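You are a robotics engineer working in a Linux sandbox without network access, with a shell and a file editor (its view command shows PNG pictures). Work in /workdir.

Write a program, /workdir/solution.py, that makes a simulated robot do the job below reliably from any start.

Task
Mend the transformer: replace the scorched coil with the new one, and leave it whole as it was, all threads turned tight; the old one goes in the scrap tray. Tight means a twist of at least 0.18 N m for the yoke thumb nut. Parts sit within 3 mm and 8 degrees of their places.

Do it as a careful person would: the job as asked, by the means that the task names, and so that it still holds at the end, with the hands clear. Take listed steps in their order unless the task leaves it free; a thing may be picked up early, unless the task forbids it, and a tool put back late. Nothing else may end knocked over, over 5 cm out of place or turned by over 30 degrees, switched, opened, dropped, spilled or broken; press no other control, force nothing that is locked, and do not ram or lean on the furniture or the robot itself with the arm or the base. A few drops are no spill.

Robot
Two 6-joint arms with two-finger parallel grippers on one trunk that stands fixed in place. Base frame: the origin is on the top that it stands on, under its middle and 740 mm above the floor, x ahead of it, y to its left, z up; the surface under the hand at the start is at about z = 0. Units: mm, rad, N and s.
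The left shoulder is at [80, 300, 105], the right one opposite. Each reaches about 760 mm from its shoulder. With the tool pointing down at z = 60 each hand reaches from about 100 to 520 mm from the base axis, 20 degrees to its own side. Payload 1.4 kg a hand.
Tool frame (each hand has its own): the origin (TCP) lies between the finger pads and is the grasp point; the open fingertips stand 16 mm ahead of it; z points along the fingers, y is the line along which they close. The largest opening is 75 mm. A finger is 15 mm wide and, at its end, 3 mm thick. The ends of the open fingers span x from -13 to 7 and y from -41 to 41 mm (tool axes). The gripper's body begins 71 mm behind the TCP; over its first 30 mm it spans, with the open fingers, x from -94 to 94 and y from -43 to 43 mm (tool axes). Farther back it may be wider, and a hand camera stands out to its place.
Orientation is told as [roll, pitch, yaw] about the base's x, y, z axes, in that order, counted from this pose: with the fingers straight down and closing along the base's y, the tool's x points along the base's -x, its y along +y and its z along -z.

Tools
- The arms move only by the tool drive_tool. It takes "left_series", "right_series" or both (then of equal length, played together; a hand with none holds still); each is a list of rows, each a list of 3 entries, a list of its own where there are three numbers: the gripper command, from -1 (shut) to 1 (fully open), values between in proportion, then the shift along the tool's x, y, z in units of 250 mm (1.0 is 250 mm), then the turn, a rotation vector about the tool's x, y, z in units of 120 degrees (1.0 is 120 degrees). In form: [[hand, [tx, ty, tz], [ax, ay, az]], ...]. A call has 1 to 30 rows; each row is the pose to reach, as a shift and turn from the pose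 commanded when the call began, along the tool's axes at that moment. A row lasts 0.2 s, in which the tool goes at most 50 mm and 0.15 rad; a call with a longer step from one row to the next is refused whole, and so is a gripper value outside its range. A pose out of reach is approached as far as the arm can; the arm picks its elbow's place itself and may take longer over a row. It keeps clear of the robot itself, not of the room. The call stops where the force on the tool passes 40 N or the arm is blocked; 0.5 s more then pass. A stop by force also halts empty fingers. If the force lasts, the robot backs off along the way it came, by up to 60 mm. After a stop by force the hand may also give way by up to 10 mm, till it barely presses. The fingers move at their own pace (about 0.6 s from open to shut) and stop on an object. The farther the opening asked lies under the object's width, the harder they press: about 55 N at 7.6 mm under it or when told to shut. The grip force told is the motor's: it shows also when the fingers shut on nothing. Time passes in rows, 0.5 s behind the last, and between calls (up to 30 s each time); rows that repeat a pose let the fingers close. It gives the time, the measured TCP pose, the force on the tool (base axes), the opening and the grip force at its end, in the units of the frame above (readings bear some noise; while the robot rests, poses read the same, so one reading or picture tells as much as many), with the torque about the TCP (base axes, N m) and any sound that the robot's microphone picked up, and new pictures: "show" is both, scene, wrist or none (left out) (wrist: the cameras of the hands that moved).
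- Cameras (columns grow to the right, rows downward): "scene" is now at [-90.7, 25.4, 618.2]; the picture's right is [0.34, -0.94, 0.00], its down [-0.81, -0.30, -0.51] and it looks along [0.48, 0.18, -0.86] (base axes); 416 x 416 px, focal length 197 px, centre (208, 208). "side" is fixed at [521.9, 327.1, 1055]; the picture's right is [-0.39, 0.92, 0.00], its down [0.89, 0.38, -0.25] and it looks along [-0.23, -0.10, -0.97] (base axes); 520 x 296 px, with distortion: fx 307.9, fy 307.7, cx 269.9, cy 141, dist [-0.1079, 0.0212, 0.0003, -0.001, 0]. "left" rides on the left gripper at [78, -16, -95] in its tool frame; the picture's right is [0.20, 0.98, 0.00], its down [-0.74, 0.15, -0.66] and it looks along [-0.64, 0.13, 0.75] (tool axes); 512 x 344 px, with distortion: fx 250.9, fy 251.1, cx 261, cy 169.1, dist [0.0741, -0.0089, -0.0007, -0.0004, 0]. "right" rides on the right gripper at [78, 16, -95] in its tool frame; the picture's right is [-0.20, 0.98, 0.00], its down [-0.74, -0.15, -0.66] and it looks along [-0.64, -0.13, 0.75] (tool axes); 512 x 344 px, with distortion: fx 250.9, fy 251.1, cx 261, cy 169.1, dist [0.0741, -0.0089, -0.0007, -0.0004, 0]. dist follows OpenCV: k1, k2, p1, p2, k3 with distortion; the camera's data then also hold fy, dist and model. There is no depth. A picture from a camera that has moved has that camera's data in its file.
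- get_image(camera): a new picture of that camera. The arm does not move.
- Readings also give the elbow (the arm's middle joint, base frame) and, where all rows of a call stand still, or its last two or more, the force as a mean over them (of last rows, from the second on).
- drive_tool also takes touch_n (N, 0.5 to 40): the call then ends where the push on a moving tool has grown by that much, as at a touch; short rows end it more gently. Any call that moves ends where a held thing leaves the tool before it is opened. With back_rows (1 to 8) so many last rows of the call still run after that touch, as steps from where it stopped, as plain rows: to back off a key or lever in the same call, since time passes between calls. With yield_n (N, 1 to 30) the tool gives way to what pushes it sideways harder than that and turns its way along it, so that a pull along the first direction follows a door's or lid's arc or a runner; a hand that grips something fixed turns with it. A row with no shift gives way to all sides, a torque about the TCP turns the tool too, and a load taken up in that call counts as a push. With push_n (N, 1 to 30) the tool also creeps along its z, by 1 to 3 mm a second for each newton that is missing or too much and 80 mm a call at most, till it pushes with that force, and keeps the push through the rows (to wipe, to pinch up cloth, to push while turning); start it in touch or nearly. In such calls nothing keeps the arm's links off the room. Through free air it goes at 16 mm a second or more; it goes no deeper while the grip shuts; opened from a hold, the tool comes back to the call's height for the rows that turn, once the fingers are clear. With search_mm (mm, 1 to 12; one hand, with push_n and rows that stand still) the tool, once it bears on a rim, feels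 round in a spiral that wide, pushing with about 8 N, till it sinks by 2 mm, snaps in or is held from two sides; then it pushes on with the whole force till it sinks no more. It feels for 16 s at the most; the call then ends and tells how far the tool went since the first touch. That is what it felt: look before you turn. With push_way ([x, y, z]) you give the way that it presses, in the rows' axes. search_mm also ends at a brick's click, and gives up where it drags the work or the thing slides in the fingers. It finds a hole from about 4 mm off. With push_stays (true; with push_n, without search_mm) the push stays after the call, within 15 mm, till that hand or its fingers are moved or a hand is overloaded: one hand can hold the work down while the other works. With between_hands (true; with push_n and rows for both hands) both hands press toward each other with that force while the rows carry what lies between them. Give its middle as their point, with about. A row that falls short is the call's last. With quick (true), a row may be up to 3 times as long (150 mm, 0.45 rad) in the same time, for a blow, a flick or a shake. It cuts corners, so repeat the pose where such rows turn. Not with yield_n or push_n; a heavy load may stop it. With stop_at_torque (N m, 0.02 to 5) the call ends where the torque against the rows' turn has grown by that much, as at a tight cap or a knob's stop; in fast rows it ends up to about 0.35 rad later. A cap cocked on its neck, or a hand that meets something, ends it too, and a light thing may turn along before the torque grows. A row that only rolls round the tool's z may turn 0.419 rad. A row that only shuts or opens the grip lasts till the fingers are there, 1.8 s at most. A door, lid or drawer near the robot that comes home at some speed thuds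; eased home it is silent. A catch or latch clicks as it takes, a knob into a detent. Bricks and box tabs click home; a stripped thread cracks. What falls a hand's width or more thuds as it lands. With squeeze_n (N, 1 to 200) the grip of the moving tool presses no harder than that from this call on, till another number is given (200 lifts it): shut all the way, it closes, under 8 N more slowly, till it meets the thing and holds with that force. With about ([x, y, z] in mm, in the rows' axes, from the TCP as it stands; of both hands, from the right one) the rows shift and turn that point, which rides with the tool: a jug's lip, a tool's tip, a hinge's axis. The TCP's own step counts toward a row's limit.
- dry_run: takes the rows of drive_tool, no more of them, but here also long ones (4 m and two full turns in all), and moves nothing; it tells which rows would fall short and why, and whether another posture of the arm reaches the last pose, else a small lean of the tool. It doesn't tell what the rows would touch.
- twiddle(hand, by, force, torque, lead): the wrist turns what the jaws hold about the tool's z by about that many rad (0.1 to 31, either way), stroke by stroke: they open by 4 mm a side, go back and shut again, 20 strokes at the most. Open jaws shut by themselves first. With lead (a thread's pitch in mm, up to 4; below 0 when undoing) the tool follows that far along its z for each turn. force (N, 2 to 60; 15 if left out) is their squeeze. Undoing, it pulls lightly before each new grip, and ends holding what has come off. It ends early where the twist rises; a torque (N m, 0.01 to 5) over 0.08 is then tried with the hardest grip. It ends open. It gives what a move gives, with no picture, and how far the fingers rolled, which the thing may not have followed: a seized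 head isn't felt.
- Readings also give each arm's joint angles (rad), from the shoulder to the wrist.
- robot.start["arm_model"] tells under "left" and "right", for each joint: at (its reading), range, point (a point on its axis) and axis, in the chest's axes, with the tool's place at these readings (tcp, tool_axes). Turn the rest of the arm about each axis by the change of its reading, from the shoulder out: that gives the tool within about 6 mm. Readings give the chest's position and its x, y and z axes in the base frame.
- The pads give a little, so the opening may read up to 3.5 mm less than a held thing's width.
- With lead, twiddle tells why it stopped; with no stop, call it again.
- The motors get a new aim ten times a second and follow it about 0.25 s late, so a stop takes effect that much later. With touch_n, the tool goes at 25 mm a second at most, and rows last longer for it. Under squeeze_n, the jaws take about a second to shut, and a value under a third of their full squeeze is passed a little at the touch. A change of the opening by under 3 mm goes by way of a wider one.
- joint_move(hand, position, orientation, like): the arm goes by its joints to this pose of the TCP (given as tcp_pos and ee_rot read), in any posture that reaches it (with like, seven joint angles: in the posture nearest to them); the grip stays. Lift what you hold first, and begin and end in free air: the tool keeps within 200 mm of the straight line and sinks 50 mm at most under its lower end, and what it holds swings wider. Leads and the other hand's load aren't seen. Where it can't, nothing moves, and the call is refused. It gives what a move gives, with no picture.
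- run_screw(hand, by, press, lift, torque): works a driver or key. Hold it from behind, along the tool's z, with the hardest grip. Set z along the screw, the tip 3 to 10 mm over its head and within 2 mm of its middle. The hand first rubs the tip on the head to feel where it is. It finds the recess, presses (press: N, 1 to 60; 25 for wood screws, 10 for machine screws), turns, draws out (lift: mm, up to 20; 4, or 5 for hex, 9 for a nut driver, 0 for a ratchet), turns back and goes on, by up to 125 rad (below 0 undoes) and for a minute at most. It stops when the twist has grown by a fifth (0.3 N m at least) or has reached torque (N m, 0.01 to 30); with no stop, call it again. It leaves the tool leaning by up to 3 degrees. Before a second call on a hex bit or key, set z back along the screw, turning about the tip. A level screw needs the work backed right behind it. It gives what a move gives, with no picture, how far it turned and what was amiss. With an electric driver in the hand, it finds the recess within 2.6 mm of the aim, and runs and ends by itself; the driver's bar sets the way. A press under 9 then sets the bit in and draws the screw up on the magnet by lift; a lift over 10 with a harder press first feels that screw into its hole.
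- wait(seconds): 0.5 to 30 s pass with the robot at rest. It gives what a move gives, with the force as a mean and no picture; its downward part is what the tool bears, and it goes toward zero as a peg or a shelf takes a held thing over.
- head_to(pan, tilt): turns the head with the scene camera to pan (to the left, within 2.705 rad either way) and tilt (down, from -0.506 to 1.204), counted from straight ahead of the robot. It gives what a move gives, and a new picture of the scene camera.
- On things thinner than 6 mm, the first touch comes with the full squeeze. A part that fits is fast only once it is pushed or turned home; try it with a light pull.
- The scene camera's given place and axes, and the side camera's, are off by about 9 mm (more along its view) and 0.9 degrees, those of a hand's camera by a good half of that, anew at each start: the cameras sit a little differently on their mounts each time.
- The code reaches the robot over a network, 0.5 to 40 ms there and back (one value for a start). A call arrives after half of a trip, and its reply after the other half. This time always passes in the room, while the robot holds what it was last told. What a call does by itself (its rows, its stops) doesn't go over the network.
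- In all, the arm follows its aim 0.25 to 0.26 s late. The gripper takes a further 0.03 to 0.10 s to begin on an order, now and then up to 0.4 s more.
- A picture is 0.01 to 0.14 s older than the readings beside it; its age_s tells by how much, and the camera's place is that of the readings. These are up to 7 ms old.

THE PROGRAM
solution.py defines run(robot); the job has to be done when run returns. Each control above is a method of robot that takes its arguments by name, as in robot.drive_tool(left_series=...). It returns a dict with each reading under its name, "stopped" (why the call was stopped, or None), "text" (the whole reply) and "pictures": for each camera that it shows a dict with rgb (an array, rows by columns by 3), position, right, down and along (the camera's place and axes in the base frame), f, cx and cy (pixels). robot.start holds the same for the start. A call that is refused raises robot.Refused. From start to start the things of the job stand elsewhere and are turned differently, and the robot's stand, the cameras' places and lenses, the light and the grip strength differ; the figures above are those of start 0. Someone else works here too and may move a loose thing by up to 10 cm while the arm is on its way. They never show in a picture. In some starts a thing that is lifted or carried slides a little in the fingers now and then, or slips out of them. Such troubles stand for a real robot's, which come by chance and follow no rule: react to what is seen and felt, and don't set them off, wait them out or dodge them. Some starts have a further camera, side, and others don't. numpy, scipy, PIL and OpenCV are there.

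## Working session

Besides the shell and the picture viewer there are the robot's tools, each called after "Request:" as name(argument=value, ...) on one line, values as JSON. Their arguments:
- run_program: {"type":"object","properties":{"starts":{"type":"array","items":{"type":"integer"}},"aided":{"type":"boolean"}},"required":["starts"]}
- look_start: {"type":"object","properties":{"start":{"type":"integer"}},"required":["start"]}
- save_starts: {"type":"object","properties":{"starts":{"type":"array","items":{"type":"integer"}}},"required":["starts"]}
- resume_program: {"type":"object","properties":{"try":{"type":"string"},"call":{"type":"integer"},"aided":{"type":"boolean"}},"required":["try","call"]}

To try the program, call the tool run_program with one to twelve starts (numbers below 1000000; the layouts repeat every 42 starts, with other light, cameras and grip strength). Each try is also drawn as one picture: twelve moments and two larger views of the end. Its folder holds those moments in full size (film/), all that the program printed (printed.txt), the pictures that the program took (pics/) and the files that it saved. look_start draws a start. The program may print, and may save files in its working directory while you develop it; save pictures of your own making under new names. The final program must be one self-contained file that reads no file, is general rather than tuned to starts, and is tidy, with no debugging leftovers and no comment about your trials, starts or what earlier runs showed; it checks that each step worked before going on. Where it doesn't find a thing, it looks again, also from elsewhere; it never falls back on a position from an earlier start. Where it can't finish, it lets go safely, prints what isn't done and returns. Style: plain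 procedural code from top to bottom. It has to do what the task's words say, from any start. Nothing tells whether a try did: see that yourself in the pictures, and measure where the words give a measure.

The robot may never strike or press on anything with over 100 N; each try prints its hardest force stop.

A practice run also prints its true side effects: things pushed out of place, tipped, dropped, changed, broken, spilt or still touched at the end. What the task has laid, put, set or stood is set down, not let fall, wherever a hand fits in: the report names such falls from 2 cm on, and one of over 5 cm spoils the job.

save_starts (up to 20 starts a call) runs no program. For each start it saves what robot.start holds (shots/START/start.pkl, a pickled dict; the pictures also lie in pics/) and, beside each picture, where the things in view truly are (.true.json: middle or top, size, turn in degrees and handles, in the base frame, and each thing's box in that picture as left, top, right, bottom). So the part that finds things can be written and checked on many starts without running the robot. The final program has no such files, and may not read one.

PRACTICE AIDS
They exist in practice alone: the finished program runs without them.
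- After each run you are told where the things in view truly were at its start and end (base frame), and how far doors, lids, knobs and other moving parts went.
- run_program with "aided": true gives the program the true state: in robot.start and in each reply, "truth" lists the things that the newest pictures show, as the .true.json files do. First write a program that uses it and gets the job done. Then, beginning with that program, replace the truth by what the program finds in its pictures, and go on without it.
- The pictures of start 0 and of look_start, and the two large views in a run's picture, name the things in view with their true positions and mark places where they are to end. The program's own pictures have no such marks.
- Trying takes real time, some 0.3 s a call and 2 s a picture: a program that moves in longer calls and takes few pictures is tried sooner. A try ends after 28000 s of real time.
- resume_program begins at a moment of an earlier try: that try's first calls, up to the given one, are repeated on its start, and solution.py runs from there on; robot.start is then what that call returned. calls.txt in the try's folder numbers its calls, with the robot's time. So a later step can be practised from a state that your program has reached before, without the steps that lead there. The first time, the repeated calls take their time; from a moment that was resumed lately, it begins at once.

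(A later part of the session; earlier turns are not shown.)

```bash
cd /workdir && cat src/f_look.py
```

```text
# ---------------------------------------------------------------- finding things with a hand's camera

HAND_DOUBT = np.array([3, 3, 3, 0.012, 0.012, 0.012])  # how far a hand may be from where it is believed to be
PLANE = np.mgrid[-300:900:5, -900:900:5, 0:1].transpose(1, 2, 3, 0)[:, :, 0].astype(float)


def place_camera(arm, view):
    """Note where the camera was for this picture, by what is now known of the arm, and what it held before it."""
    view["hand"] = forward(arm, view["joints"] + arm["offset"])[0]
    view["camera"] = view["hand"] @ arm["mount"]
    view["fingers"] = [(fingers(round(view["gap"]), 1.5), inv(arm["mount"]))]
    return view


def look(arm):
    view = make_view(drive(arm, [arm["aim"]], show="wrist")["pictures"][arm["name"]])
    view.update(joints=arm["joints"], gap=arm["gap"])
    return place_camera(arm, view)


def in_the_way(view, others):
    back = inv(view["camera"])
    return view["fingers"] + [(body, back @ place) for body, place in others]


def hand_spread(view, place, hand):
    """How the likely errors of the hand's pose show as twists of a thing at this place."""
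    return adjoint(inv(place) @ view["hand"] @ pose((-20, 0, -50))) * hand


def locate(view, body, guess, own, hand, others):
    """Fit a shape near `guess`, given the likely errors of its own pose and of the hand's."""
    spread = np.c_[np.diag(own), hand_spread(view, guess, hand)]
    spread = np.linalg.cholesky(spread @ spread.T + 1e-10 * np.eye(6))
    guess, others = inv(view["camera"]) @ guess, in_the_way(view, others)
    seen, found, information = fine_fit(view, body, rough_fit(view, body, guess, others, spread), others, spread, guess)
    return view["camera"] @ seen, found, information


def patches(view, thing):
    """The places over the bench where the picture has most of a thing's paints."""
    ahead = carry(inv(view["camera"]), PLANE + UP * thing["mark"][2])
    pixels = project(view, ahead)
    shown = within(view, pixels) & (norm(ahead[..., :2], axis=-1) < 1.5 * ahead[..., 2])
    share = cv2.GaussianBlur(read(view["paint"][thing["paints"]].sum(0), pixels) * shown, (0, 0), thing["spot"] / 5)
    peaks = (share == cv2.dilate(share, np.ones((7, 7)))) & (share > 0.04)
    return PLANE[peaks][np.argsort(-share[peaks])[:8]]


def spot(things, view, thing, doubt):
    """Search a whole picture for a thing that stands upright on the bench. Gives how sure that is, and the fit."""
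    body, others = body_of(things, thing), surroundings(things, thing)
    back, hiding = inv(view["camera"]), in_the_way(view, others)
    own = np.r_[[thing["spot"] / 3 + 3] * 2, 0, 0, 0, 0.15]
    guesses = [flat(*patch, yaw) @ pose(np.multiply(thing["mark"], (-1, -1, 0))) for patch in patches(view, thing)
               for yaw in np.arange(0, 2 * np.pi / thing["turns"] - 0.01, np.pi / 9)]
    guesses.sort(key=lambda guess: -match(view, body, back @ guess, hiding))
    best = (0.0, None, None)
    for guess in guesses[:3] + [guess @ flat(0, 0, 0, np.pi) for guess in guesses[:1] if thing["turns"] == 1]:
        place, found, information = locate(view, body, guess, own, HAND_DOUBT * doubt, others)
        sure = found * match(view, body, back @ place, hiding)
        log('   spot', thing['name'], show(place), round(found, 2), round(sure, 2))
        if sure > best[0] and lowest(body, place) > -6 * doubt and lean_of(place) < 0.15:
            best = (sure, place, information)
    return best


def calibrate_camera(arm, views):
    """Find how the camera sits on its mount, from the outline of the open fingers."""
    guess, spread = inv(arm["mount"]), adjoint(arm["mount"]) * (3, 3, 6, 0.005, 0.005, 0.005)
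    fits = []
    for view in views:
        body = fingers(round(view["gap"], 1))
        fits.append(fine_fit(view, body, rough_fit(view, body, guess, [], spread), [], spread, guess))
    best = sorted(fits, key=lambda fit: -fit[1])[:3]
    log('fingers', np.array([f[1] for f in fits]), six(twist_of(best[0][0] @ arm['mount'])))
    if best[1][1] > 0.5:
        arm["mount"] = inv(guess @ twist(np.median([twist_of(inv(guess) @ fit[0]) for fit in best], axis=0)))


def learn_offsets(arm, view, place, information):
    """Refine the joints' reading errors from where the arm's landmark is seen: one step of a Kalman filter.
    Its state is those errors and the landmark's x, y and yaw. Gives the landmark's corrected place."""
    if arm["anchor"] is None:
        arm["anchor"] = flat(place[0, 3], place[1, 3], 0, yaw_of(place))
        arm["doubt"] = block_diag(arm["doubt"][:6, :6], np.diag(np.square([50, 50, 0.3])))
    anchor, tcp, from_hand = arm["anchor"], view["hand"][:3, 3], inv(view["hand"]) @ place
    error = anchor @ inv(place)
    miss = np.r_[carry(error, tcp) - tcp, turn_of(error[:3, :3])]
    slope = np.c_[forward(arm, view["joints"] + arm["offset"])[1], -np.eye(6)[:, :2],
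                  -np.r_[np.cross(UP, tcp - anchor[:3, 3]), UP]]
    lever = adjoint(pose(-tcp) @ place)
    noise = np.diag(np.square([0.8] * 3 + [0.006] * 3)) + 4 * lever @ inv(information + 1e-3 * np.eye(6)) @ lever.T
    doubt = arm["doubt"] + np.diag(np.square([0.0005] * 6 + [0.1, 0.1, 0.001]))
    weight = inv(slope @ doubt @ slope.T + noise)
    if miss @ weight @ miss > 60:
        arm["anchor"] = None
        return place
    step = doubt @ slope.T @ weight @ miss
    arm["doubt"] = doubt - doubt @ slope.T @ weight @ slope @ doubt
    arm["offset"] = arm["offset"] + step[:6]
    arm["anchor"] = flat(anchor[0, 3] + step[6], anchor[1, 3] + step[7], 0, yaw_of(anchor) + step[8])
    arm["pose"] = forward(arm, arm["joints"] + arm["offset"])[0]
    return place_camera(arm, view)["hand"] @ from_hand


def follow_load(things, arm, view):
    """Correct by a picture how the hand's load sits in the fingers, in which it may slide and swivel."""
    load, others = arm["load"], in_the_way(view, surroundings(things))
    body, first, last = load["thing"]["body"], inv(arm["mount"]) @ load["seized"], inv(arm["mount"]) @ load["in_hand"]
    spread = adjoint(inv(load["seized"])) * (1.2, 0.7, 4, 0.012, 0.05, 0.012)
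    seen, found, _ = fine_fit(view, body, rough_fit(view, body, last, others, spread), others, spread, first)
    log('  load', round(found, 2), 'slid', six(twist_of(arm['mount'] @ seen @ inv(load["seized"]))))
    if found > 0.45:
        load["in_hand"] = arm["mount"] @ seen


def watch(things, arm, thing, doubt=1.0):
    """Take a picture, and correct by it the place of this thing, unless it is hidden, and of the hand's load."""
    view, load = look(arm), arm["load"]
    thing = things["transformer"] if mounted(thing) else thing
    body, others = body_of(things, thing), surroundings(things, thing)
    held = [(load["thing"]["body"], arm["pose"] @ load["in_hand"])] if load else []
    fits = []
    for width in (doubt, 2.5):
        own = np.array([1, 1, 0, 0, 0, 0.5 / body["size"][0]]) * width ** 2 + np.repeat((thing["fallen"], 0), 3)
        if not fits or fits[0][1] < 0.72:
            fits.append(locate(view, body, thing["place"], own, HAND_DOUBT * width, others + held))
    place, found, information = max(fits, key=lambda fit: fit[1])
    log('  watch', thing['name'], round(found, 2), show(place), arm['offset'] * 1000)
    shown = [(body, place)]
    if not information.any():
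        return view
    if found < 0.52:
        overlay(view, shown, 'lost')
        thing["missing"] = True
        thing["fallen"] |= "rests" in thing and arm["landmark"] == "transformer"
        raise Setback(f"the {thing['name']} isn't where it was")
    thing["place"] = place
    if load:
        follow_load(things, arm, view)
        shown.append((load['thing']['body'], arm["pose"] @ load["in_hand"]))
        log('     on thing', six(twist_of(inv(place) @ arm["pose"] @ load["in_hand"])))
    overlay(view, shown, 'watch')
    if thing["name"] == arm["landmark"] and not thing["fallen"] and not (load and load["thing"]["name"] == "yoke"):
        place = learn_offsets(arm, view, place, information)
    thing["place"] = place if thing["name"] == "transformer" else settled(thing, place)
    return view


def seen_on_seat(things, view, part, rise):
    """Where a part shows on the transformer, counted from its seat; None if it isn't seated at about this rise."""
    seat = things["transformer"]["place"] @ part["seat"]
    place, found, _ = locate(view, part["body"], lifted(seat, rise), (1.5, 1.5, 2.5, 0.02, 0.02, 0.03),
                             np.zeros(6), surroundings(things, part))
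    on = inv(seat) @ place
    log('  on seat', part['name'], round(found, 2), six(twist_of(on)))
    seated = found > 0.5 and norm(on[:2, 3]) < 3 and abs(on[2, 3] - rise) < 3 and lean_of(on) < 0.07
    return on if seated else None


def note_seated(things, arm, part, doubt):
    """Look whether a loose part is on its leg or its studs, and note it there if so."""
    view = watch(things, arm, things["transformer"], doubt)
    for rise in (THREAD, 1.5) if "thread" in part else (0.0,):
        on = seen_on_seat(things, view, part, rise)
        if on is not None:
            play = flat(on[0, 3], on[1, 3], 0, yaw_of(on)) if part["turns"] == 4 else np.eye(4)
            part.update(place=None, rise=rise, play=play, missing=False, fallen=False)
            return True
    return False


# ---------------------------------------------------------------- finding a part that may lie anyhow

def skin(body, count=240):
    """Points spread over a shape's surface, with their normals and paints."""
    points, paints = [], []
    for axes in Rotation.random(60, RANDOM).as_matrix():
        seen = pose((0, 0, 2000), axes)
        rays = np.c_[RANDOM.uniform(-1, 1, (300, 2)) * norm(body["size"]) / 2000, np.ones(300)]
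        depth, hit = cast(body, seen, rays)
        points += list(carry(inv(seen), (rays * depth[:, None])[np.isfinite(depth)]))
        paints += list(body["paints"][hit[np.isfinite(depth)]])
    pick = RANDOM.permutation(len(points))[:count]
    points, alone = np.array(points)[pick], [(body, np.eye(4))]
    normals = np.array([clearance(alone, points + 0.01 * e) - clearance(alone, points) for e in np.eye(3)]).T
    return points, normals / norm(normals, axis=1)[:, None], np.array(paints)[pick]


def surprises(arm, view, room):
    """On a coarse grid of pixels: how much better each paint explains the picture than the known things do, and
    the depth of those things."""
    height, width = view["rgb"].shape[:2]
    pixels = np.mgrid[0:height:2, 0:width:2].transpose(1, 2, 0)[..., ::-1].astype(float)
    lens = np.array([[view["f"], 0, view["cx"]], [0, view["fy"], view["cy"]], [0, 0, 1]])
    ways = cv2.undistortPoints(pixels.reshape(-1, 1, 2), lens, view["dist"])[:, 0]
    rays = np.c_[ways, np.ones(len(ways))]
    depth = view["camera"][2, 3] / np.maximum(-rays @ view["camera"][2, :3], 0.05)
    paint = np.where(crowding(arm, carry(view["camera"], rays * depth[:, None])) < 0.6, BENCH, OTHER)
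    for body, seen in in_the_way(view, room):
        reach, hit = cast(body, seen, rays)
        paint, depth = np.where(reach < depth, body["paints"][hit], paint), np.minimum(reach, depth)
    paint, likely = paint.reshape(pixels.shape[:2]), view["paint"][:, ::2, ::2]
    expected = np.array([cv2.dilate(np.uint8(paint == k), np.ones((5, 5))) for k in range(METAL + 1)])
    gains = np.float32(0.8 * likely + 0.2 - 1.2 * (likely * expected).sum(0))
    gains = np.where(expected[OTHER], gains * 0.4 - 0.25, gains)
    return np.array([cv2.GaussianBlur(gain, (0, 0), 1) for gain in gains]), depth.reshape(paint.shape)


def gain_at(view, gains, depth, paints, points):
    """The gain of a paint at the pixel of each point, or 0 where it is hidden; and its depth."""
    ahead = carry(inv(view["camera"]), points)
    pixels = project(view, ahead)
    shown = within(view, pixels, 1) & (np.abs(ahead[..., :2]).max(-1) < 1.5 * ahead[..., 2])
    x, y = np.moveaxis(np.rint(pixels / 2 * shown[..., None]).astype(int), -1, 0)
    return gains[paints, y, x] * (shown & (ahead[..., 2] < depth[y, x] + 6)), np.maximum(ahead[..., 2], 20)


def likely_poses(arm, views, part, room):
    """For each way in which a part may rest, the pose in which it covers most of what the known things don't explain."""
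    sights = [(view, *surprises(arm, view, room)) for view in views]
    skins = {roll: skin(looks(part, rolled(part, roll))) for roll in part["rests"]}

    def merit(states, roll):
        """A state is the part's middle, its roll beyond `roll`, its pitch and its yaw."""
        points, normals, paints = skins[roll]
        axes = Rotation.from_euler("xyz", states[:, 3:] + (roll, 0, 0)).as_matrix().transpose(0, 2, 1)
        places, total = (points - UP * part["middle"]) @ axes + states[:, None, :3], 0
        for view, gains, depth in sights:
            gain, ahead = gain_at(view, gains, depth, paints, places)
            facing = np.maximum(((normals @ axes) * (view["camera"][:3, 3] - places)).sum(-1), 0)
            total = total + (np.where(places[..., 2] < -5, -1, gain) * facing / ahead ** 3).sum(1)
        return total * np.exp(-0.3 * (states[:, 3:5] ** 2).sum(1))

    cells = np.vstack([PLANE[norm(PLANE - arm["base"], axis=-1) < 580] + UP * z for z in range(10, 130, 15)])
    votes = sum(gain_at(view, gains[part["paints"]].max(0)[None], depth, 0, cells)[0] for view, gains, depth in sights)
    best = np.argsort(-votes)[:20000]
    best = best[(votes[best] > 0.1) & ((cells[best, 2] < 30) | (clearance(room, cells[best]) < part["spot"] + 10))]
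    steps, poses = np.r_[1, 1, 1, part["sway"] / part["body"]["size"][[1, 0]], 1 / part["body"]["size"][0]], []
    for roll in part["rests"] if len(best) else ():
        middles = cells[RANDOM.choice(best, 3000, p=votes[best] ** 4 / np.sum(votes[best] ** 4))]
        states = np.c_[middles, RANDOM.normal(0, 0.15 * part["sway"], (3000, 2)), RANDOM.uniform(0, 2 * np.pi, 3000)]
        states = states[np.argsort(-merit(states, roll))[:20]]
        for size in np.geomspace(9, 1, 24):
            moves = RANDOM.normal(size=(20, 20, 6)) * steps * size * np.linspace(0, 1, 20)[:, None, None]
            merits = merit((states + moves).reshape(-1, 6), roll).reshape(20, 20)
            states = (states + moves)[merits.argmax(0), np.arange(20)]
        state = states[merits.max(0).argmax()]
        poses.append(pose(state[:3], Rotation.from_euler("xyz", state[3:] + (roll, 0, 0)).as_matrix())
                     @ pose(-UP * part["middle"]))
        log('   likely', round(roll, 1), show(poses[-1]), round(merits.max() * 1000, 2))
    return poses


def likeness(view, body, place, room):
    """How well a shape's outline fits the picture, at the best of some small shifts."""
    seen, shifts = inv(view["camera"]) @ place, np.mgrid[-7:8, -7:8].T.reshape(-1, 1, 2)
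    points, outward, inner, outer = outline(view, body, seen, in_the_way(view, room))
    sides = [project(view, carry(seen, points + outward * k)) + shifts for k in (-1.5, 1.5)]
    return contrast(view["paint"], inner, outer, *sides).sum(1).max() / max(len(points), 20)


def fit_all(views, part, place, room):
    """Fit a part to several pictures at once. Gives how sure that is, and its pose."""
    body = looks(part, place)
    for doubt in (3, 1.5):
        own, weights, pull = np.r_[1, 1, 1, 0.6 / body["size"][[1, 0, 0]]] * doubt, 0, 0
        for view in views:
            seen, found, information = locate(view, body, place, own, HAND_DOUBT, room)
            spread = hand_spread(view, place, HAND_DOUBT * 0.6)
            weight = found * inv(4 * inv(information + 1e-3 * np.eye(6)) + spread @ spread.T)
            weights, pull = weights + weight, pull + weight @ twist_of(inv(place) @ seen)
        place = place @ twist(np.linalg.solve(weights + np.diag(0.1 / own ** 2), pull))
    sure = []
    for view in views:
        seen, found, _ = locate(view, body, place, np.zeros(6), HAND_DOUBT * 0.7, room)
        sure.append(found * match(view, body, inv(view["camera"]) @ seen, in_the_way(view, room)))
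    log('   fit', part['name'], show(place), np.array(sure))
    return sum(sure) / (np.count_nonzero(sure) + 0.5), place


def unravel(things, arm, views, part):
    """The pose of a part that may lie anyhow, and how sure it is."""
    room, fits = surroundings(things, part), [(0.0, None)]
    for place in likely_poses(arm, views, part, room):
        body, middle = looks(part, place), pose(carry(place, UP * part["middle"]))
        guesses = [turned @ inv(middle) @ place for turned in turnings(middle, 24)]
        guess = max(guesses, key=lambda guess: sum(likeness(view, body, guess, room) for view in views))
        fits.append(fit_all(views, part, guess, room))
    return max(fits, key=lambda fit: fit[0])


# ---------------------------------------------------------------- looking round

def lookout(arm, way, yaw):
    """A pose close to the arm's base from which the camera overlooks the bench."""
    return aloft(arm, leaned(arm, pose(arm["base"] + heading(way) * 140) @ gripping(165, yaw), 0.15))


def draw_in(arm):
    """Bring the hand close to the arm's base. While the room is unknown, the fingers are nearly shut for that."""
    grip = arm["grip"]
    if not arm["views"]:
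        set_gap(arm, 10)
    travel(arm, lookout(arm, azimuth(arm, arm["pose"]), yaw_of(arm["pose"][:3, :3] @ DOWN_AXES)))
    arm["grip"] = grip


def withdraw(arm):
    travel(arm, lookout(arm, 0, 0))


def give_way(arm):
    """Draw the hand in, and turn the arm away from the other one as far as the room is known to be free."""
    draw_in(arm)
    ways = np.sign(arm["base"][1]) * np.array([0.9, 0.6, 0.3] if arm["views"] else [])
    asides = [aside for aside in (lookout(arm, way, way) for way in ways) if crowding(arm, hand_points(arm, aside)).sum() < 1]
    travel(arm, asides[0] if asides else lookout(arm, 0, 0))


def sweep(arm):
    """Draw the hand in, and take pictures of the bench all round the arm."""
    inward, views = -np.sign(arm["base"][1]), []
    draw_in(arm)
    for way, yaw in ((0.3, -1.2), (0.3, -0.45), (0.3, 0.3), (0.9, 0.9), (1.3, 1.6)):
        travel(arm, lookout(arm, way * inward, yaw * inward))
        views.append(look(arm))
    if not arm["views"]:
        calibrate_camera(arm, views)
    arm["views"] += views
    return views


def viewpoint(things, arm, point, side, near):
    """A free pose from which the camera looks at a point from this side; if `near`, as low as the room allows."""
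    room, way, choices = surroundings(things), azimuth(arm, pose(point)), []
    for height in (point[2] + 40, point[2] + 75, 165) if near else (165,):
        for drawn_in in range(0, 400, 40):
            ground = point * (1, 1, 0) - heading(way + side) * 0.35 * (height - point[2]) - heading(way) * drawn_in
            hand = pose(ground) @ gripping(height, way + side)
            hand = aloft(arm, hand) if height >= 165 else hand
            cramped = np.clip(1 - clearance(room, carry(hand, HAND)) / 35, 0, 2).sum() * (height < 165)
            crowded = crowding(arm, hand_points(arm, hand)).sum()
            if crowded < 3 and radius(arm, hand) > 120 and in_reach(arm, hand) and not behind_trunk(arm, hand):
                choices.append((crowded + 5 * cramped + height / 100 + drawn_in / 60
                                + max(0, radius(arm, hand) - 350) / 40, hand))
    return min(choices, key=lambda choice: choice[0], default=(0, lookout(arm, way, way + side)))[1]


def look_at(things, arm, point, near=False):
    """Pictures of a point from three sides."""
    arm["grip"], views = 1.0, []
    for side in (0, 1.2, -1.2):
        travel(arm, viewpoint(things, arm, point, side, near))
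        views.append(look(arm))
    return views


def examine(things, arm, part, views):
    """Look in these pictures for a part that may lie anyhow, and then make sure of it from close by."""
    sure, place = unravel(things, arm, views, part)
    log('unravel far', part['name'], round(sure, 2), place is not None and show(place))
    if sure > 0.12:
        views = look_at(things, arm, carry(place, UP * part["middle"]), "thread" in part)
        sure, place = unravel(things, arm, views, part)
        log('unravel near', part['name'], round(sure, 2), place is not None and show(place))
    if place is not None: [overlay(v, [(looks(part, place), place)], 'fall%d' % k) for k, v in enumerate(views)]
    if sure > 0.25:
        part.update(place=settled(part, place), missing=False)
    return sure > 0.25


def pick_out(things, arm, thing, views):
    """Look for a thing in these pictures of the arm, and note its place. Tells whether it was found."""
    views = [place_camera(arm, view) for view in views]
    if thing["fallen"]:
        return examine(things, arm, thing, views)
    sightings = [(*spot(things, view, thing, 2 if arm["landmark"] else 4), view) for view in views]
    sure, place, information, view = max(sightings, key=lambda sighting: sighting[0])
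    log('pick out', thing['name'], arm['name'], np.array([s[0] for s in sightings]), place is not None and show(place))
    if place is not None: overlay(view, [(body_of(things, thing), place)], 'spot_' + thing['name'][:4].strip())
    if sure < 0.25:
        return False
    if arm["landmark"] in (None, thing["name"]):
        arm.update(landmark=thing["name"], anchor=None)
        place = learn_offsets(arm, view, place, information)
    thing.update(place=settled(thing, place), missing=False)
    thing.setdefault("home", thing["place"])
    return True


def refresh(things, arm):
    for view in arm["views"]:
        place_camera(arm, view)
    update_map(arm, things)


def search(things, arms, thing):
    """Look for a thing all over the bench, with one arm after the other."""
    for arm in arms:
        views = sweep(arm)
        refresh(things, arm)
        found = pick_out(things, arm, thing, views)
        refresh(things, arm)
        withdraw(arm)
        if found:
            return
    thing["fallen"] = "rests" in thing and thing["place"] is not None
    raise Setback(f"the {thing['name']} is nowhere to be seen")


def survey(things, arms):
    """Find the things, put the arm that is nearer to the transformer first, and learn its reading errors."""
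    core = things["transformer"]
    search(things, arms, core)
    arms.sort(key=lambda arm: radius(arm, core["place"]))
    arm = arms[0]
    if arm["landmark"] is None:
        search(things, [arm], core)
    for along, yaw in ((0, 0), (70, 1.2), (-70, -1.2)):
        over = core["place"] @ pose((along, 0, 0))
        yaw += azimuth(arm, over)
        travel(arm, aloft(arm, flat(*(over[:2, 3] - 25 * heading(yaw)[:2])) @ gripping(165, yaw)))
        if along == 0 and not pick_out(things, arm, core, [look(arm)]):
            raise Setback("the transformer isn't where it was")
        arm["views"].append(watch(things, arm, core, 2.5))
    for name in ("tray", "new coil"):
        if not pick_out(things, arm, things[name], arm["views"]):
            withdraw(arm)
            search(things, arms[::-1], things[name])
    refresh(things, arm)
```

```bash
cd /workdir && cat src/g_plan.py
```

```text
# ---------------------------------------------------------------- choosing grips and places

def opening(part):
    return min(75, part["width"] + 22)


def scraping(room, hand, gap):
    """How close the hand comes to the bench and the things on it. Its fingertips may come closer than the rest."""
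    body = gripper(gap)
    own = body["edges"][::5, :3]
    others = np.vstack([UP * 500] + [carry(inv(hand) @ place, other["edges"][::4, :3]) for other, place in room])
    others, points = others[norm(others + UP * 70, axis=1) < 125], carry(hand, own)
    spaces = np.r_[np.minimum(clearance(room, points), points[:, 2] + 3 * (own[:, 2] > 0)),
                   clearance([(body, np.eye(4))], others)]
    margins = np.interp(np.r_[own[:, 2], others[:, 2]], (-50, 0), (9, 3.5))
    return 5 * np.clip(1 - spaces / margins, 0, 3).max() ** 2


def awkwardness(arm, room, part, hands):
    """How cramped and how far out of reach these poses of the hand are, and how like those that have failed."""
    cost = sum(2.5 * np.exp(-norm(twist_of(inv(tried) @ hands[0]) / (60, 60, 60, 0.5, 0.5, 0.5))) for tried in arm["tried"])
    return cost + sum(crowding(arm, hand_points(arm, hand)).sum() + scraping(room, hand, opening(part))
                      + 100 * max(0, 0.045 - posture(arm, hand)[1]) for hand in hands)


def goals(things, arm, part, where):
    """The poses in which a part may end on the transformer or in the tray."""
    if where == "transformer":
        return turnings(things[where]["place"] @ lifted(part["seat"], part.get("thread", 0)), part["turns"])
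    tray = things[where]["place"]
    return turnings(pose(UP * TRAY_FLOOR - heading(azimuth(arm, tray)) * 10) @ tray, 12)


def best_goal(things, arm, part, where, grasp):
    """The handiest of those poses with this grasp, and its cost. All else being equal, the part isn't turned."""
    room, rise = surroundings(things, part), part["entry"] + 6 if where == "transformer" else 10
    return min(((awkwardness(arm, room, part, [goal @ grasp, lifted(goal @ grasp, rise)]) + 0.3 * (k > 0), goal)
                for k, goal in enumerate(goals(things, arm, part, where))), key=lambda choice: choice[0])


def askew(arm, hand):
    return abs(wrap(yaw_of(hand[:3, :3] @ DOWN_AXES) - azimuth(arm, hand)))


def plan_grasp(things, arm, part, where):
    """The tool's pose on a part that suits both its present place and the one it is to go to."""
    place, room, choices = place_of(things, part), surroundings(things, part), []
    for tilt in np.arange(-0.3, 0.85 if where == "bench" and not mounted(part) else 0.45, 0.1):
        later = 0 if where == "bench" else best_goal(things, arm, part, where, gripping(part["grip"], 0, tilt))[0]
        for grasp in [turned @ gripping(part["grip"], 0, tilt) for turned in turnings(np.eye(4), part["turns"])]:
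            hand = place @ grasp
            now = awkwardness(arm, room, part, [hand, lifted(hand, part["entry"] + 6 if mounted(part) else 25)])
            choices.append((now + later + 4 * abs(tilt) + 0.15 * askew(arm, hand), grasp))
    cost, grasp = min(choices, key=lambda choice: choice[0])
    log('grasp', part['name'], where, round(cost, 2), 'yaw', round(yaw_of(grasp[:3, :3] @ DOWN_AXES), 2), 'tilt', round(np.arccos(-grasp[2, 2]), 2))
    return grasp


def least_roll(part, grasp, side):
    """The roll nearest to upright at which a part can be set down, gripped from `side`; None if there is none."""
    for roll in np.linspace(0, -side, 1 + int(abs(side) / 0.04)):
        hand = lying(part, roll) @ grasp
        if hand[2, 2] < -0.5 and scraping([], hand, part["width"] + 4) < 1:
            return roll
    return None


def plan_rescue(things, arm, part):
    """For a part that has toppled or lies cramped: a grasp, and the roll at which it can then be set down."""
    room, choices = surroundings(things, part), []
    if part["turns"] == 2:
        grasps = [(side, gripping(part["grip"] + 6 * (side != 0), 0, tilt))
                  for side in np.arange(-2, 3) * np.pi / 2 for tilt in np.arange(-0.4, 0.9, 0.2)]
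    else:
        grasps = [(side, gripping(part["grip"], np.pi / 2)) for side in np.arange(-26, 27) * 0.12]
    for side, grasp in grasps:
        grasp = rolled(part, side) @ grasp
        places = [place for place in turnings(part["place"], part["turns"])
                  if (place @ grasp)[2, 2] < -0.55 and in_reach(arm, place @ grasp)]
        roll = least_roll(part, grasp, side) if places else None
        for place in places if roll is not None else ():
            hand = place @ grasp
            cost = awkwardness(arm, room, part, [hand, backed(hand, 30), backed(hand, 70)]) + 0.15 * askew(arm, hand)
            cost += 2 * (1 + hand[2, 2]) + 4 * hand[2, 1] ** 2 + np.interp(abs(roll), (0.2, 0.8, 1.75, 2), (0, 4, 7, 13))
            choices.append((cost, place, grasp, roll))
    cost, place, grasp, roll = min(choices, key=lambda choice: choice[0], default=(np.inf, None, None, None))
    if cost > 45:
        raise Setback(f"the {part['name']} lies so that it can't be gripped")
    log('rescue', part['name'], round(cost, 2), 'lean', round(lean_of(place), 2), '->', round(roll, 2), 'hand', show(place @ grasp @ pose(axes=DOWN_AXES)), 'scraping', round(scraping(room, place @ grasp, opening(part)), 2))
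    part["place"] = place
    return grasp, roll


def free_place(things, arm, user):
    """A free place on the bench for the arm's load, from which the arm `user` can take it again."""
    load, room = arm["load"], surroundings(things)
    part, rest = load["thing"], lying(load["thing"], load["roll"])
    half_x, half_y = part["body"]["size"][:2] + 12
    foot = np.array([(x, y, 5) for x in np.linspace(-half_x, half_x, 2 + int(half_x / 15)) for y in (-half_y, half_y)])
    grasp, choices = rest @ load["grasp"], []
    for reach in range(170, 400, 20):
        for way in np.arange(-1.7, 1.7, 0.08):
            middle = pose(user["base"] + heading(way) * reach)
            later = crowding(user, hand_points(user, middle @ gripping(part["grip"], way))).sum() * (user is not arm)
            way_there = np.linspace(arm["pose"][:3, 3] * (1, 1, 0), middle[:3, 3], 14) + UP * 8
            carrying = apart(middle, arm["pose"]) * (0.001 + 0.008 * np.mean(clearance(room, way_there) < 25))
            for yaw in (-1.6, -1.1, -0.55, 0, 0.55, 1.1, 1.6):
                place = middle @ flat(0, 0, 0, azimuth(arm, middle) + yaw - yaw_of(grasp[:3, :3] @ DOWN_AXES))
                hand, feet = hand_points(arm, place @ grasp), carry(place, foot)
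                cost = (crowding(arm, hand).sum() + 2 * crowding(user, feet).sum() + later + 0.15 * abs(yaw)
                        + np.sum(np.clip(1 - clearance(room, np.vstack([hand, feet])) / 45, 0, 2) ** 2)
                        + apart(place, things["transformer"]["place"]) / 1500 + carrying
                        + max(0, radius(arm, place) - 300) / 200 + max(0, reach - 300) / 200)
                choices.append((cost, place))
    choices.sort(key=lambda choice: choice[0])
    for cost, place in choices[:600]:
        if in_reach(arm, place @ grasp, lifted(place @ grasp, 25)) and not behind_trunk(user, place):
            log('free place', part['name'], round(cost, 2), show(place))
            return place @ rest
    raise Setback(f"there is no free place for the {part['name']}")


def behind_trunk(arm, place):
    """Whether the arm would come close to the robot's trunk in reaching for this place."""
    return min(norm(point) for point in np.linspace(arm["base"][:2], place[:2, 3], 30)) < 105


def plan_strokes(things, arm, nut):
    """The least tilt of the hand that gives long strokes on a nut, and the yaws between which they run."""
    place = things["transformer"]["place"] @ lifted(nut["seat"], THREAD + nut["entry"] + 3)
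    best = (0.0, 0.0, 0.0)
    for tilt in np.arange(0, 0.56, 0.08):
        low = None
        for yaw in azimuth(arm, place) - yaw_of(place) + np.linspace(-1.85, 1.85, 21):
            if in_reach(arm, place @ gripping(nut["grip"], yaw, tilt)):
                low = yaw if low is None else low
                best = max(best, (tilt, low, yaw), key=lambda strokes: round(strokes[2] - strokes[1], 2))
            else:
                low = None
        if best[2] - best[1] > 2.5:
            break
    log('strokes', np.array(best), 'radius', round(radius(arm, place)))
    if best[2] - best[1] < 0.7:
        raise Setback(f"the {nut['name']} is out of reach")
    return best
```

```bash
cd /workdir && cat src/h_work.py
```

```text
# ---------------------------------------------------------------- turning the nuts

TIGHT, FIRM = 0.36, 0.5  # the twist that a nut needs and the one it is turned to: N m as read, with the friction


def approach(things, arm, part, grasp):
    """Bring the open fingers round a part, looking at it on the way."""
    planned = place_of(things, part)
    hand, arm["grip"] = planned @ grasp, opening(part) / 37.5 - 1
    travel(arm, aloft(arm, backed(hand, np.clip(SAFE_HEIGHT - hand[2, 3], 0, 70 if part["fallen"] else 130))))
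    near = part["body"]["size"][2] + 24 - part["grip"] + 8 * part["fallen"]
    for length, doubt in [(70, 2)] * part["fallen"] + [(near, 2 if part["fallen"] else 2.5), (0, 1), (0, 1)]:
        watch(things, arm, part, doubt)
        if apart(place_of(things, part), planned) > 40:
            raise Setback(f"the {part['name']} has been moved")
        alike = turnings(place_of(things, part), 180 if "thread" in part and part["fallen"] else part["turns"])
        place = max(alike, key=lambda turned: turned[:3, 0] @ planned[:3, 0])
        if not mounted(part):
            part["place"] = place
        move(arm, backed(place @ grasp, length) if part["fallen"] else lifted(place @ grasp, length))


def check_grip(things, arm, part):
    if arm["gap"] < part["width"] - 10:
        part.update(place=place_of(things, part), rise=None, missing=True, fallen=True)
    if not -5.5 < arm["gap"] - part["width"] < 3:
        raise Setback(f"the fingers have missed the {part['name']}")


def seize(things, arm, part):
    set_gap(arm, 0)
    check_grip(things, arm, part)


def stroke(things, arm, nut, yaws, rises, tilt, gap, spin=0.37, **options):
    """Set the fingers to `gap`, then turn the hand about a nut's stud."""
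    seat = things["transformer"]["place"] @ nut["seat"]
    count = max(1, int(np.ceil(abs(yaws[1] - yaws[0]) / spin)))
    postures = [posture(arm, eased(arm, seat @ gripping(nut["grip"] + rise, yaw, tilt)))[0]
                for yaw, rise in np.linspace(*zip(yaws, rises), count + 1)[1:]]
    drive(arm, [arm["aim"]] + lead(arm, postures), gap, quick=True, **options)
    if gap == 0:
        check_grip(things, arm, nut)
    if arm["stopped"] and "stop_at_torque" not in options:
        raise Setback(f"the {nut['name']} doesn't turn: {arm['stopped']}")


def comes_free(things, arm, nut, grasp):
    """Pull lightly at the nut in the fingers, and tell whether it comes along."""
    hand, height = place_of(things, nut) @ grasp, arm["pose"][2, 3]
    move(arm, lifted(hand, 8), 4, free=False)
    log('  pull', round(arm["pose"][2, 3] - height, 1))
    if arm["pose"][2, 3] - height > 4:
        return True
    move(arm, hand, 4, free=False)
    return False


def unscrew(things, arm, nut):
    """Turn a nut off its thread, slowly where it comes loose. Gives the grasp in which the fingers then hold it."""
    tilt, low, high = plan_strokes(things, arm, nut)
    grasp = gripping(nut["grip"], low, tilt)
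    approach(things, arm, nut, grasp)
    seize(things, arm, nut)
    if nut["rise"] == THREAD and comes_free(things, arm, nut, grasp):
        return grasp
    for count in range(int(3 * THREAD / LEAD / (high - low))):
        end = min(high, low + (THREAD - nut["rise"]) / LEAD + 1.2)
        rises, grasp = (nut["rise"], min(nut["rise"] + (end - low) * LEAD, THREAD)), gripping(nut["grip"], end, tilt)
        stroke(things, arm, nut, (low, end), rises, tilt, 0, 0.37 if rises[1] < THREAD - 0.1 else 0.15)
        nut["rise"] = rises[1]
        if nut["rise"] == THREAD and comes_free(things, arm, nut, grasp):
            return grasp
        if count % 4 == 0:
            watch(things, arm, nut)
        stroke(things, arm, nut, (end, low), (nut["rise"],) * 2, tilt, 42)
    raise Setback(f"the {nut['name']} doesn't come off")


def follow_nut(things, arm, nut):
    """Look at a nut that is being turned down, and note it if it has stayed higher than was reckoned."""
    view = watch(things, arm, nut)
    on = seen_on_seat(things, view, nut, nut["rise"])
    on = seen_on_seat(things, view, nut, THREAD) if on is None else on
    if on is not None and on[2, 3] > nut["rise"] + 1.8:
        nut["rise"] = min(THREAD, on[2, 3] - 0.5)


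def turn_tight(things, arm, nut, yaw, tilt):
    """Turn a seated nut on in small steps till it is firm or the fingers slip. Tells whether it is tight then."""
    watch(things, arm, nut)
    move(arm, place_of(things, nut) @ gripping(nut["grip"], yaw, tilt))
    seize(things, arm, nut)
    last, most = 0.0, 0.0
    for turned in np.arange(1, 19) * 0.035:
        stroke(things, arm, nut, (yaw, yaw - turned), (nut["rise"],) * 2, tilt, None, 1.0)
        last, most = arm["torque"][2], max(most, (last + arm["torque"][2]) / 2)
        log('  twist', last)
        if most > FIRM:
            break
    log('TIGHT' if most >= TIGHT else 'NOT TIGHT', most)
    if most < TIGHT:
        stroke(things, arm, nut, (yaw - turned, yaw), (nut["rise"],) * 2, tilt, 42)
        nut["rise"] -= turned * LEAD
    return most >= TIGHT


def turn_down(things, arm, nut, least):
    """Turn a nut down its stud till it is tight or, by the count of its turns, at the rise `least`."""
    tilt, low, high = plan_strokes(things, arm, nut)
    approach(things, arm, nut, gripping(nut["grip"], high, tilt))
    for count in range(int(3 * THREAD / LEAD / (high - low))):
        end = max(low, high - (nut["rise"] - least) / LEAD)
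        rises = np.array([nut["rise"], nut["rise"] - (high - end) * LEAD])
        press = 3 if rises[0] > THREAD - PITCH else 0
        spin = 0.37 if 1.3 < rises[1] and rises[0] < THREAD - 0.3 else 0.135
        stroke(things, arm, nut, (high, end), rises - press, tilt, 0, spin, stop_at_torque=0.25)
        hand, midway, stopped = inv(place_of(things, nut)) @ arm["pose"], (end + high) / 2, arm["stopped"]
        yaw = midway + wrap(yaw_of(hand[:3, :3] @ DOWN_AXES) - midway)
        nut["rise"] -= (high - yaw) * LEAD
        log('  rise', round(nut["rise"], 2))
        if stopped:
            relax(arm)
        if count % 4 == 3 or stopped:
            follow_nut(things, arm, nut)
        if stopped and nut["rise"] > 2.5:
            stroke(things, arm, nut, (yaw, high), (nut["rise"],) * 2, tilt, 0)
            nut["rise"] += (high - yaw) * LEAD
            continue
        if nut["rise"] > least + 0.05:
            stroke(things, arm, nut, (yaw, high), (nut["rise"],) * 2, tilt, 42)
            nut["tight"] = bool(stopped) and turn_tight(things, arm, nut, high, tilt)
        if nut["tight"] or nut["rise"] <= least + 0.05:
            relax(arm)
            set_gap(arm, 45)
            move(arm, lifted(arm["pose"], 22), free=False)
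            return
    raise Setback(f"the {nut['name']} doesn't go down its thread")


# ---------------------------------------------------------------- taking and putting

def plan_pick(things, arm, part, where):
    """A grasp that suits `where` a part is to go. One that has toppled or lies cramped has to go to the bench first:
    then the roll at which it is to be set down there is given too."""
    if mounted(part):
        return plan_grasp(things, arm, part, where), None
    if lean_of(part["place"]) < 0.2 and (lies_free(things, part) or not part["fallen"]):
        grasp = plan_grasp(things, arm, part, where)
        if scraping(surroundings(things, part), part["place"] @ grasp, opening(part)) < 2.5:
            return grasp, None
    part["fallen"] = True
    return plan_rescue(things, arm, part)


def pick_up(things, arm, part, where):
    """Take a part from the bench or off the transformer."""
    roll, miss = None, np.zeros(3)
    if mounted(part) and "thread" in part:
        grasp = unscrew(things, arm, part)
    else:
        grasp, roll = plan_pick(things, arm, part, where)
        arm["tried"].append(place_of(things, part) @ grasp)
        part["missing"] = part["fallen"]
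        approach(things, arm, part, grasp)
        seize(things, arm, part)
        miss = (inv(arm["pose"]) @ place_of(things, part) @ grasp)[:3, 3] * (1, 0, 1)
    hand, seized = place_of(things, part) @ grasp, pose(miss) @ inv(grasp)
    if roll is None:
        stations = [lifted(hand, part["entry"] + 12 if mounted(part) else 25)]
    else:
        stations = [lifted(hand, 6), lifted(backed(hand, 70), 6)]
    arm["load"] = {"thing": part, "where": where if roll is None else "bench", "grasp": grasp, "roll": roll or 0.0,
                   "rescued": roll is not None, "seized": seized, "in_hand": seized, "sag": arm["sag"]}
    part.update(place=None, rise=None, missing=False, fallen=False)
    arm["tried"] = []
    for station in stations:
        move(arm, station, 5, free=False)
    update_map(arm, things)


def let_go(arm):
    """Open the fingers round a load that stands on something, and draw them clear of it."""
    load, arm["load"] = arm["load"], None
    part, arm["sag"] = load["thing"], load["sag"]
    part.update(place=arm["pose"] @ load["in_hand"], missing=True, fallen=True)
    relax(arm)
    set_gap(arm, part["width"] + (10 if load["rescued"] else 18))
    way = -arm["pose"][:3, 2] if load["rescued"] else UP
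    move(arm, pose(way * (part["body"]["size"][2] + 26 - part["grip"])) @ arm["pose"], free=False)


def set_down(things, arm, user):
    """Set the load down in the tray, or on a free place of the bench from which the arm `user` can take it."""
    load, tray = arm["load"], things["tray"]
    part, grasp = load["thing"], load["grasp"]
    if load["where"] == "tray":
        travel(arm, aloft(arm, best_goal(things, arm, part, "tray", grasp)[1] @ grasp))
        watch(things, arm, tray, 2.5)
        place = best_goal(things, arm, part, "tray", grasp)[1]
    else:
        place = free_place(things, arm, user)
        travel(arm, aloft(arm, place @ grasp))
        follow_load(things, arm, look(arm))
    hand = eased(arm, place @ inv(load["in_hand"]))
    hand = lifted(hand, lowest(part["body"], place) - lowest(part["body"], hand @ load["in_hand"]))
    travel(arm, lifted(hand, 60))
    move(arm, lifted(hand, 20))
    touch_down(arm, hand)
    log('set down', part['name'], show(arm["pose"] @ load["in_hand"]), round(arm["pose"][2, 3] - hand[2, 3], 1))
    let_go(arm)
    if not load["rescued"]:
        part.update(missing=False, fallen=False, place=flat(*part["place"][:3, 3], yaw_of(part["place"])))
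        try:
            watch(things, arm, part, 1.5)
        finally:
            part["fallen"] = part["missing"]


def rub(arm, middle, shifts):
    follow(arm, [posture(arm, eased(arm, pose(shift) @ middle))[0] for shift in shifts], free=False)


def feel_round(arm, middle, reach, start):
    """Rub the load to and fro through the tool pose `middle`, each time in a new direction."""
    rub(arm, middle, [heading(start + phase / 4) * reach * np.sin(phase) for phase in np.linspace(0, 4 * np.pi, 29)[1:]])


def work_in(arm):
    """Let the yoke bear with its own weight, and rub it about, so that it doesn't hang on the studs' shoulders."""
    middle, arm["sag"] = arm["pose"], arm["load"]["sag"]
    lines = [way * 8 * np.sin(phase) for way in middle[:3, :2].T for phase in np.linspace(0, 2 * np.pi, 15)[1:]]
    rub(arm, middle, lines + [heading(phase) * (10 - phase / 2) for phase in np.linspace(0, 20, 45)])


def fit_on(things, arm):
    """Put the load on its leg or its studs."""
    load, core = arm["load"], things["transformer"]
    part, entry = load["thing"], load["thing"]["entry"]
    seat = inv(core["place"]) @ best_goal(things, arm, part, "transformer", load["grasp"])[1]
    ends = np.outer((-1, 1), part["body"]["size"] * (1, 0, 0))

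    def hand(height):
        return core["place"] @ lifted(seat, height) @ inv(load["in_hand"])

    def seen():
        """How far the load is beside its seat, and how far its higher end is above it."""
        watch(things, arm, core)
        on = inv(core["place"] @ seat) @ arm["pose"] @ load["in_hand"]
        return norm(on[:2, 3]), carry(on, ends)[:, 2].max()

    travel(arm, aloft(arm, hand(0)))
    watch(things, arm, core, 2.5)
    for attempt in range(3):
        for height in (entry + 13, entry + 7):
            move(arm, hand(height))
            watch(things, arm, core)
        middle = hand(0)
        move(arm, hand(entry - 6), 2.5, free=False)
        middle[2, 3], (beside, above) = arm["pose"][2, 3], seen()
        for k, start in enumerate((0, 0.4, 0.2, 0.6)):
            if above < entry - 2.5:
                break
            log('FEEL', k)
            feel_round(arm, lifted(middle, -3 - k), 3.5 + k, start + attempt)
            beside, above = seen()
        if above < entry - 2.5 and beside < 3.5:
            touch_down(arm, hand(0))
            if seen()[1] < 3:
                if part["name"] == "yoke":
                    work_in(arm)
                let_go(arm)
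                if note_seated(things, arm, part, 1):
                    return
                raise Setback(f"the {part['name']} hasn't stayed on its seat")
        move(arm, lifted(arm["pose"], entry + 7 - above), 5, free=False)
    load["where"] = "bench"
    raise Setback(f"the {part['name']} doesn't go on")


# ---------------------------------------------------------------- the job

def lies_free(things, part):
    """Whether a part lies on the bench, clear of all other things."""
    if mounted(part):
        return False
    outline_below = carry(part["place"], part["body"]["edges"][:, :3]) * (1, 1, 0) + UP * 2
    return clearance(surroundings(things, part), outline_below).min() > 8


def is_at(things, part, where):
    if where == "transformer" or mounted(part):
        return where == "transformer" and mounted(part)
    if where == "bench":
        return lies_free(things, part)
    middle = carry(inv(things["tray"]["place"]) @ part["place"], UP * part["middle"])
    return bool(np.all(np.abs(middle) < (55, 40, 37)))


def find_again(things, arms, thing):
    """Find a thing that isn't where it was, if that is so."""
    if not thing["missing"]:
        return
    if thing["fallen"]:
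        arm, seat = arms[0], things["transformer"]["place"] @ thing["seat"]
        if apart(thing["place"], seat) < 50:
            travel(arm, aloft(arm, flat(*seat[:3, 3]) @ gripping(165 - seat[2, 3], azimuth(arm, seat))))
            if note_seated(things, arm, thing, 2.5):
                return
    arm = min(arms, key=lambda arm: radius(arm, thing["place"]) - 200 * (arm is arms[0]) + 200 * (not arm["views"]))
    if arm is not arms[0]:
        withdraw(arms[0])
    if not pick_out(things, arm, thing, look_at(things, arm, thing["place"][:3, 3] * (1, 1, 0) + UP * 20)):
        withdraw(arm)
        search(things, arms, thing)
    elif arm is not arms[0]:
        withdraw(arm)


def take(things, arms, part, where):
    """Pick a part up. One that lies awkwardly is first put in a handy place, by the arm that is nearer to it."""
    arm = arms[0]
    far = not mounted(part) and (radius(arm, part["place"]) > 420 or behind_trunk(arm, part["place"])
                                 or len(arm["tried"]) > 1)
    if far:
        arm = min(arms, key=lambda arm: radius(arm, part["place"]))
    if arm is not arms[0]:
        withdraw(arms[0])
        if arm["landmark"] != part["name"]:
            search(things, [arm], part)
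    refresh(things, arm)
    pick_up(things, arm, part, "bench" if far else where)


def bring(things, arms, name, where):
    """Bring a part to the bench, the tray or the transformer."""
    part = things[name]
    for _ in range(8):
        if not any(arm["load"] for arm in arms):
            find_again(things, arms, part)
            if is_at(things, part, where):
                return
            take(things, arms, part, where)
        arm = arms[0] if arms[0]["load"] else arms[1]
        if arm["load"]["where"] == "transformer":
            fit_on(things, arm)
        else:
            set_down(things, arm, arms[0])
        if arm is not arms[0]:
            withdraw(arm)
        update_map(arms[0], things)
    raise Setback(f"the {name} doesn't get to the {where}")


def screw_on(things, arms, name):
    """Put a nut on and run it down to the yoke, but no farther: alone, it would only lever the yoke's far end up."""
    bring(things, arms, name, "transformer")
    turn_down(things, arms[0], things[name], 0.1)


def tighten(things, arms, name):
    """Turn a nut tight. If it isn't within a turn past its seat, it may have stayed higher than was reckoned."""
    nut = things[name]
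    bring(things, arms, name, "transformer")
    nut.update(tight=False, rise=max(nut["rise"], -0.5))
    turn_down(things, arms[0], nut, -1.2)
    if not nut["tight"]:
        raise Setback(f"the {name} doesn't get tight")


def back_off(arms):
    """After a setback: empty fingers open, a hand that is low rises, and an arm that hinders the other gives way."""
    for arm in arms:
        if arm["views"]:
            relax(arm)
            if not arm["load"]:
                set_gap(arm, max(arm["gap"] + 18, 45))
            rise = SAFE_HEIGHT - underside(arm, arm["pose"])
            if rise > 10:
                move(arm, backed(arm["pose"], min(60, rise)) if not arm["load"] else lifted(arm["pose"], min(60, rise)), free=False)
    for arm in arms:
        if arm["in_the_way"]:
            arm["in_the_way"] = False
            give_way(arm)


def persist(things, arms, step, *what):
    """Do a step, trying it again after a setback."""
    for attempt in range(8):
        try:
            if attempt:
                back_off(arms)
                find_again(things, arms, things["transformer"])
                find_again(things, arms, things["tray"])
            log('STEP', step.__name__, what)
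            return step(things, arms, *what)
        except Setback as setback:
            print(f"Setback: {setback}.")
            log('SETBACK', setback)
    raise Setback("it went wrong again and again")


def clear_away(things, arms):
    """Set down whatever a hand still holds, and draw the hands back."""
    for arm in arms:
        for _ in range(3):
            try:
                back_off([arm])
                if arm["load"]:
                    arm["load"]["where"] = "bench"
                    set_down(things, arm, arm)
                if arm["views"]:
                    withdraw(arm)
                break
            except Setback as setback:
                print(f"Setback: {setback}.")


STEPS = [("find the things", survey),
         ("take the first nut off", bring, "first nut", "bench"),
         ("take the second nut off", bring, "second nut", "bench"),
         ("lift the yoke off", bring, "yoke", "bench"),
         ("put the scorched coil in the tray", bring, "old coil", "tray"),
         ("put the new coil on", bring, "new coil", "transformer"),
         ("put the yoke back", bring, "yoke", "transformer"),
         ("screw the first nut on", screw_on, "first nut"),
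         ("screw the second nut on", screw_on, "second nut"),
         ("tighten the second nut", tighten, "second nut"),
         ("tighten the first nut", tighten, "first nut")]


def run(robot):
    things, arms = make_things(), make_arms(robot)
    report = "The transformer is mended."
    for count, (_, *step) in enumerate(STEPS):
        try:
            persist(things, arms, *step)
            save(things, arms, count + 1)
        except Setback:
            report = "Not done: " + "; ".join(title for title, *_ in STEPS[count:]) + "."
            break
    clear_away(things, arms)
    print(report)
```

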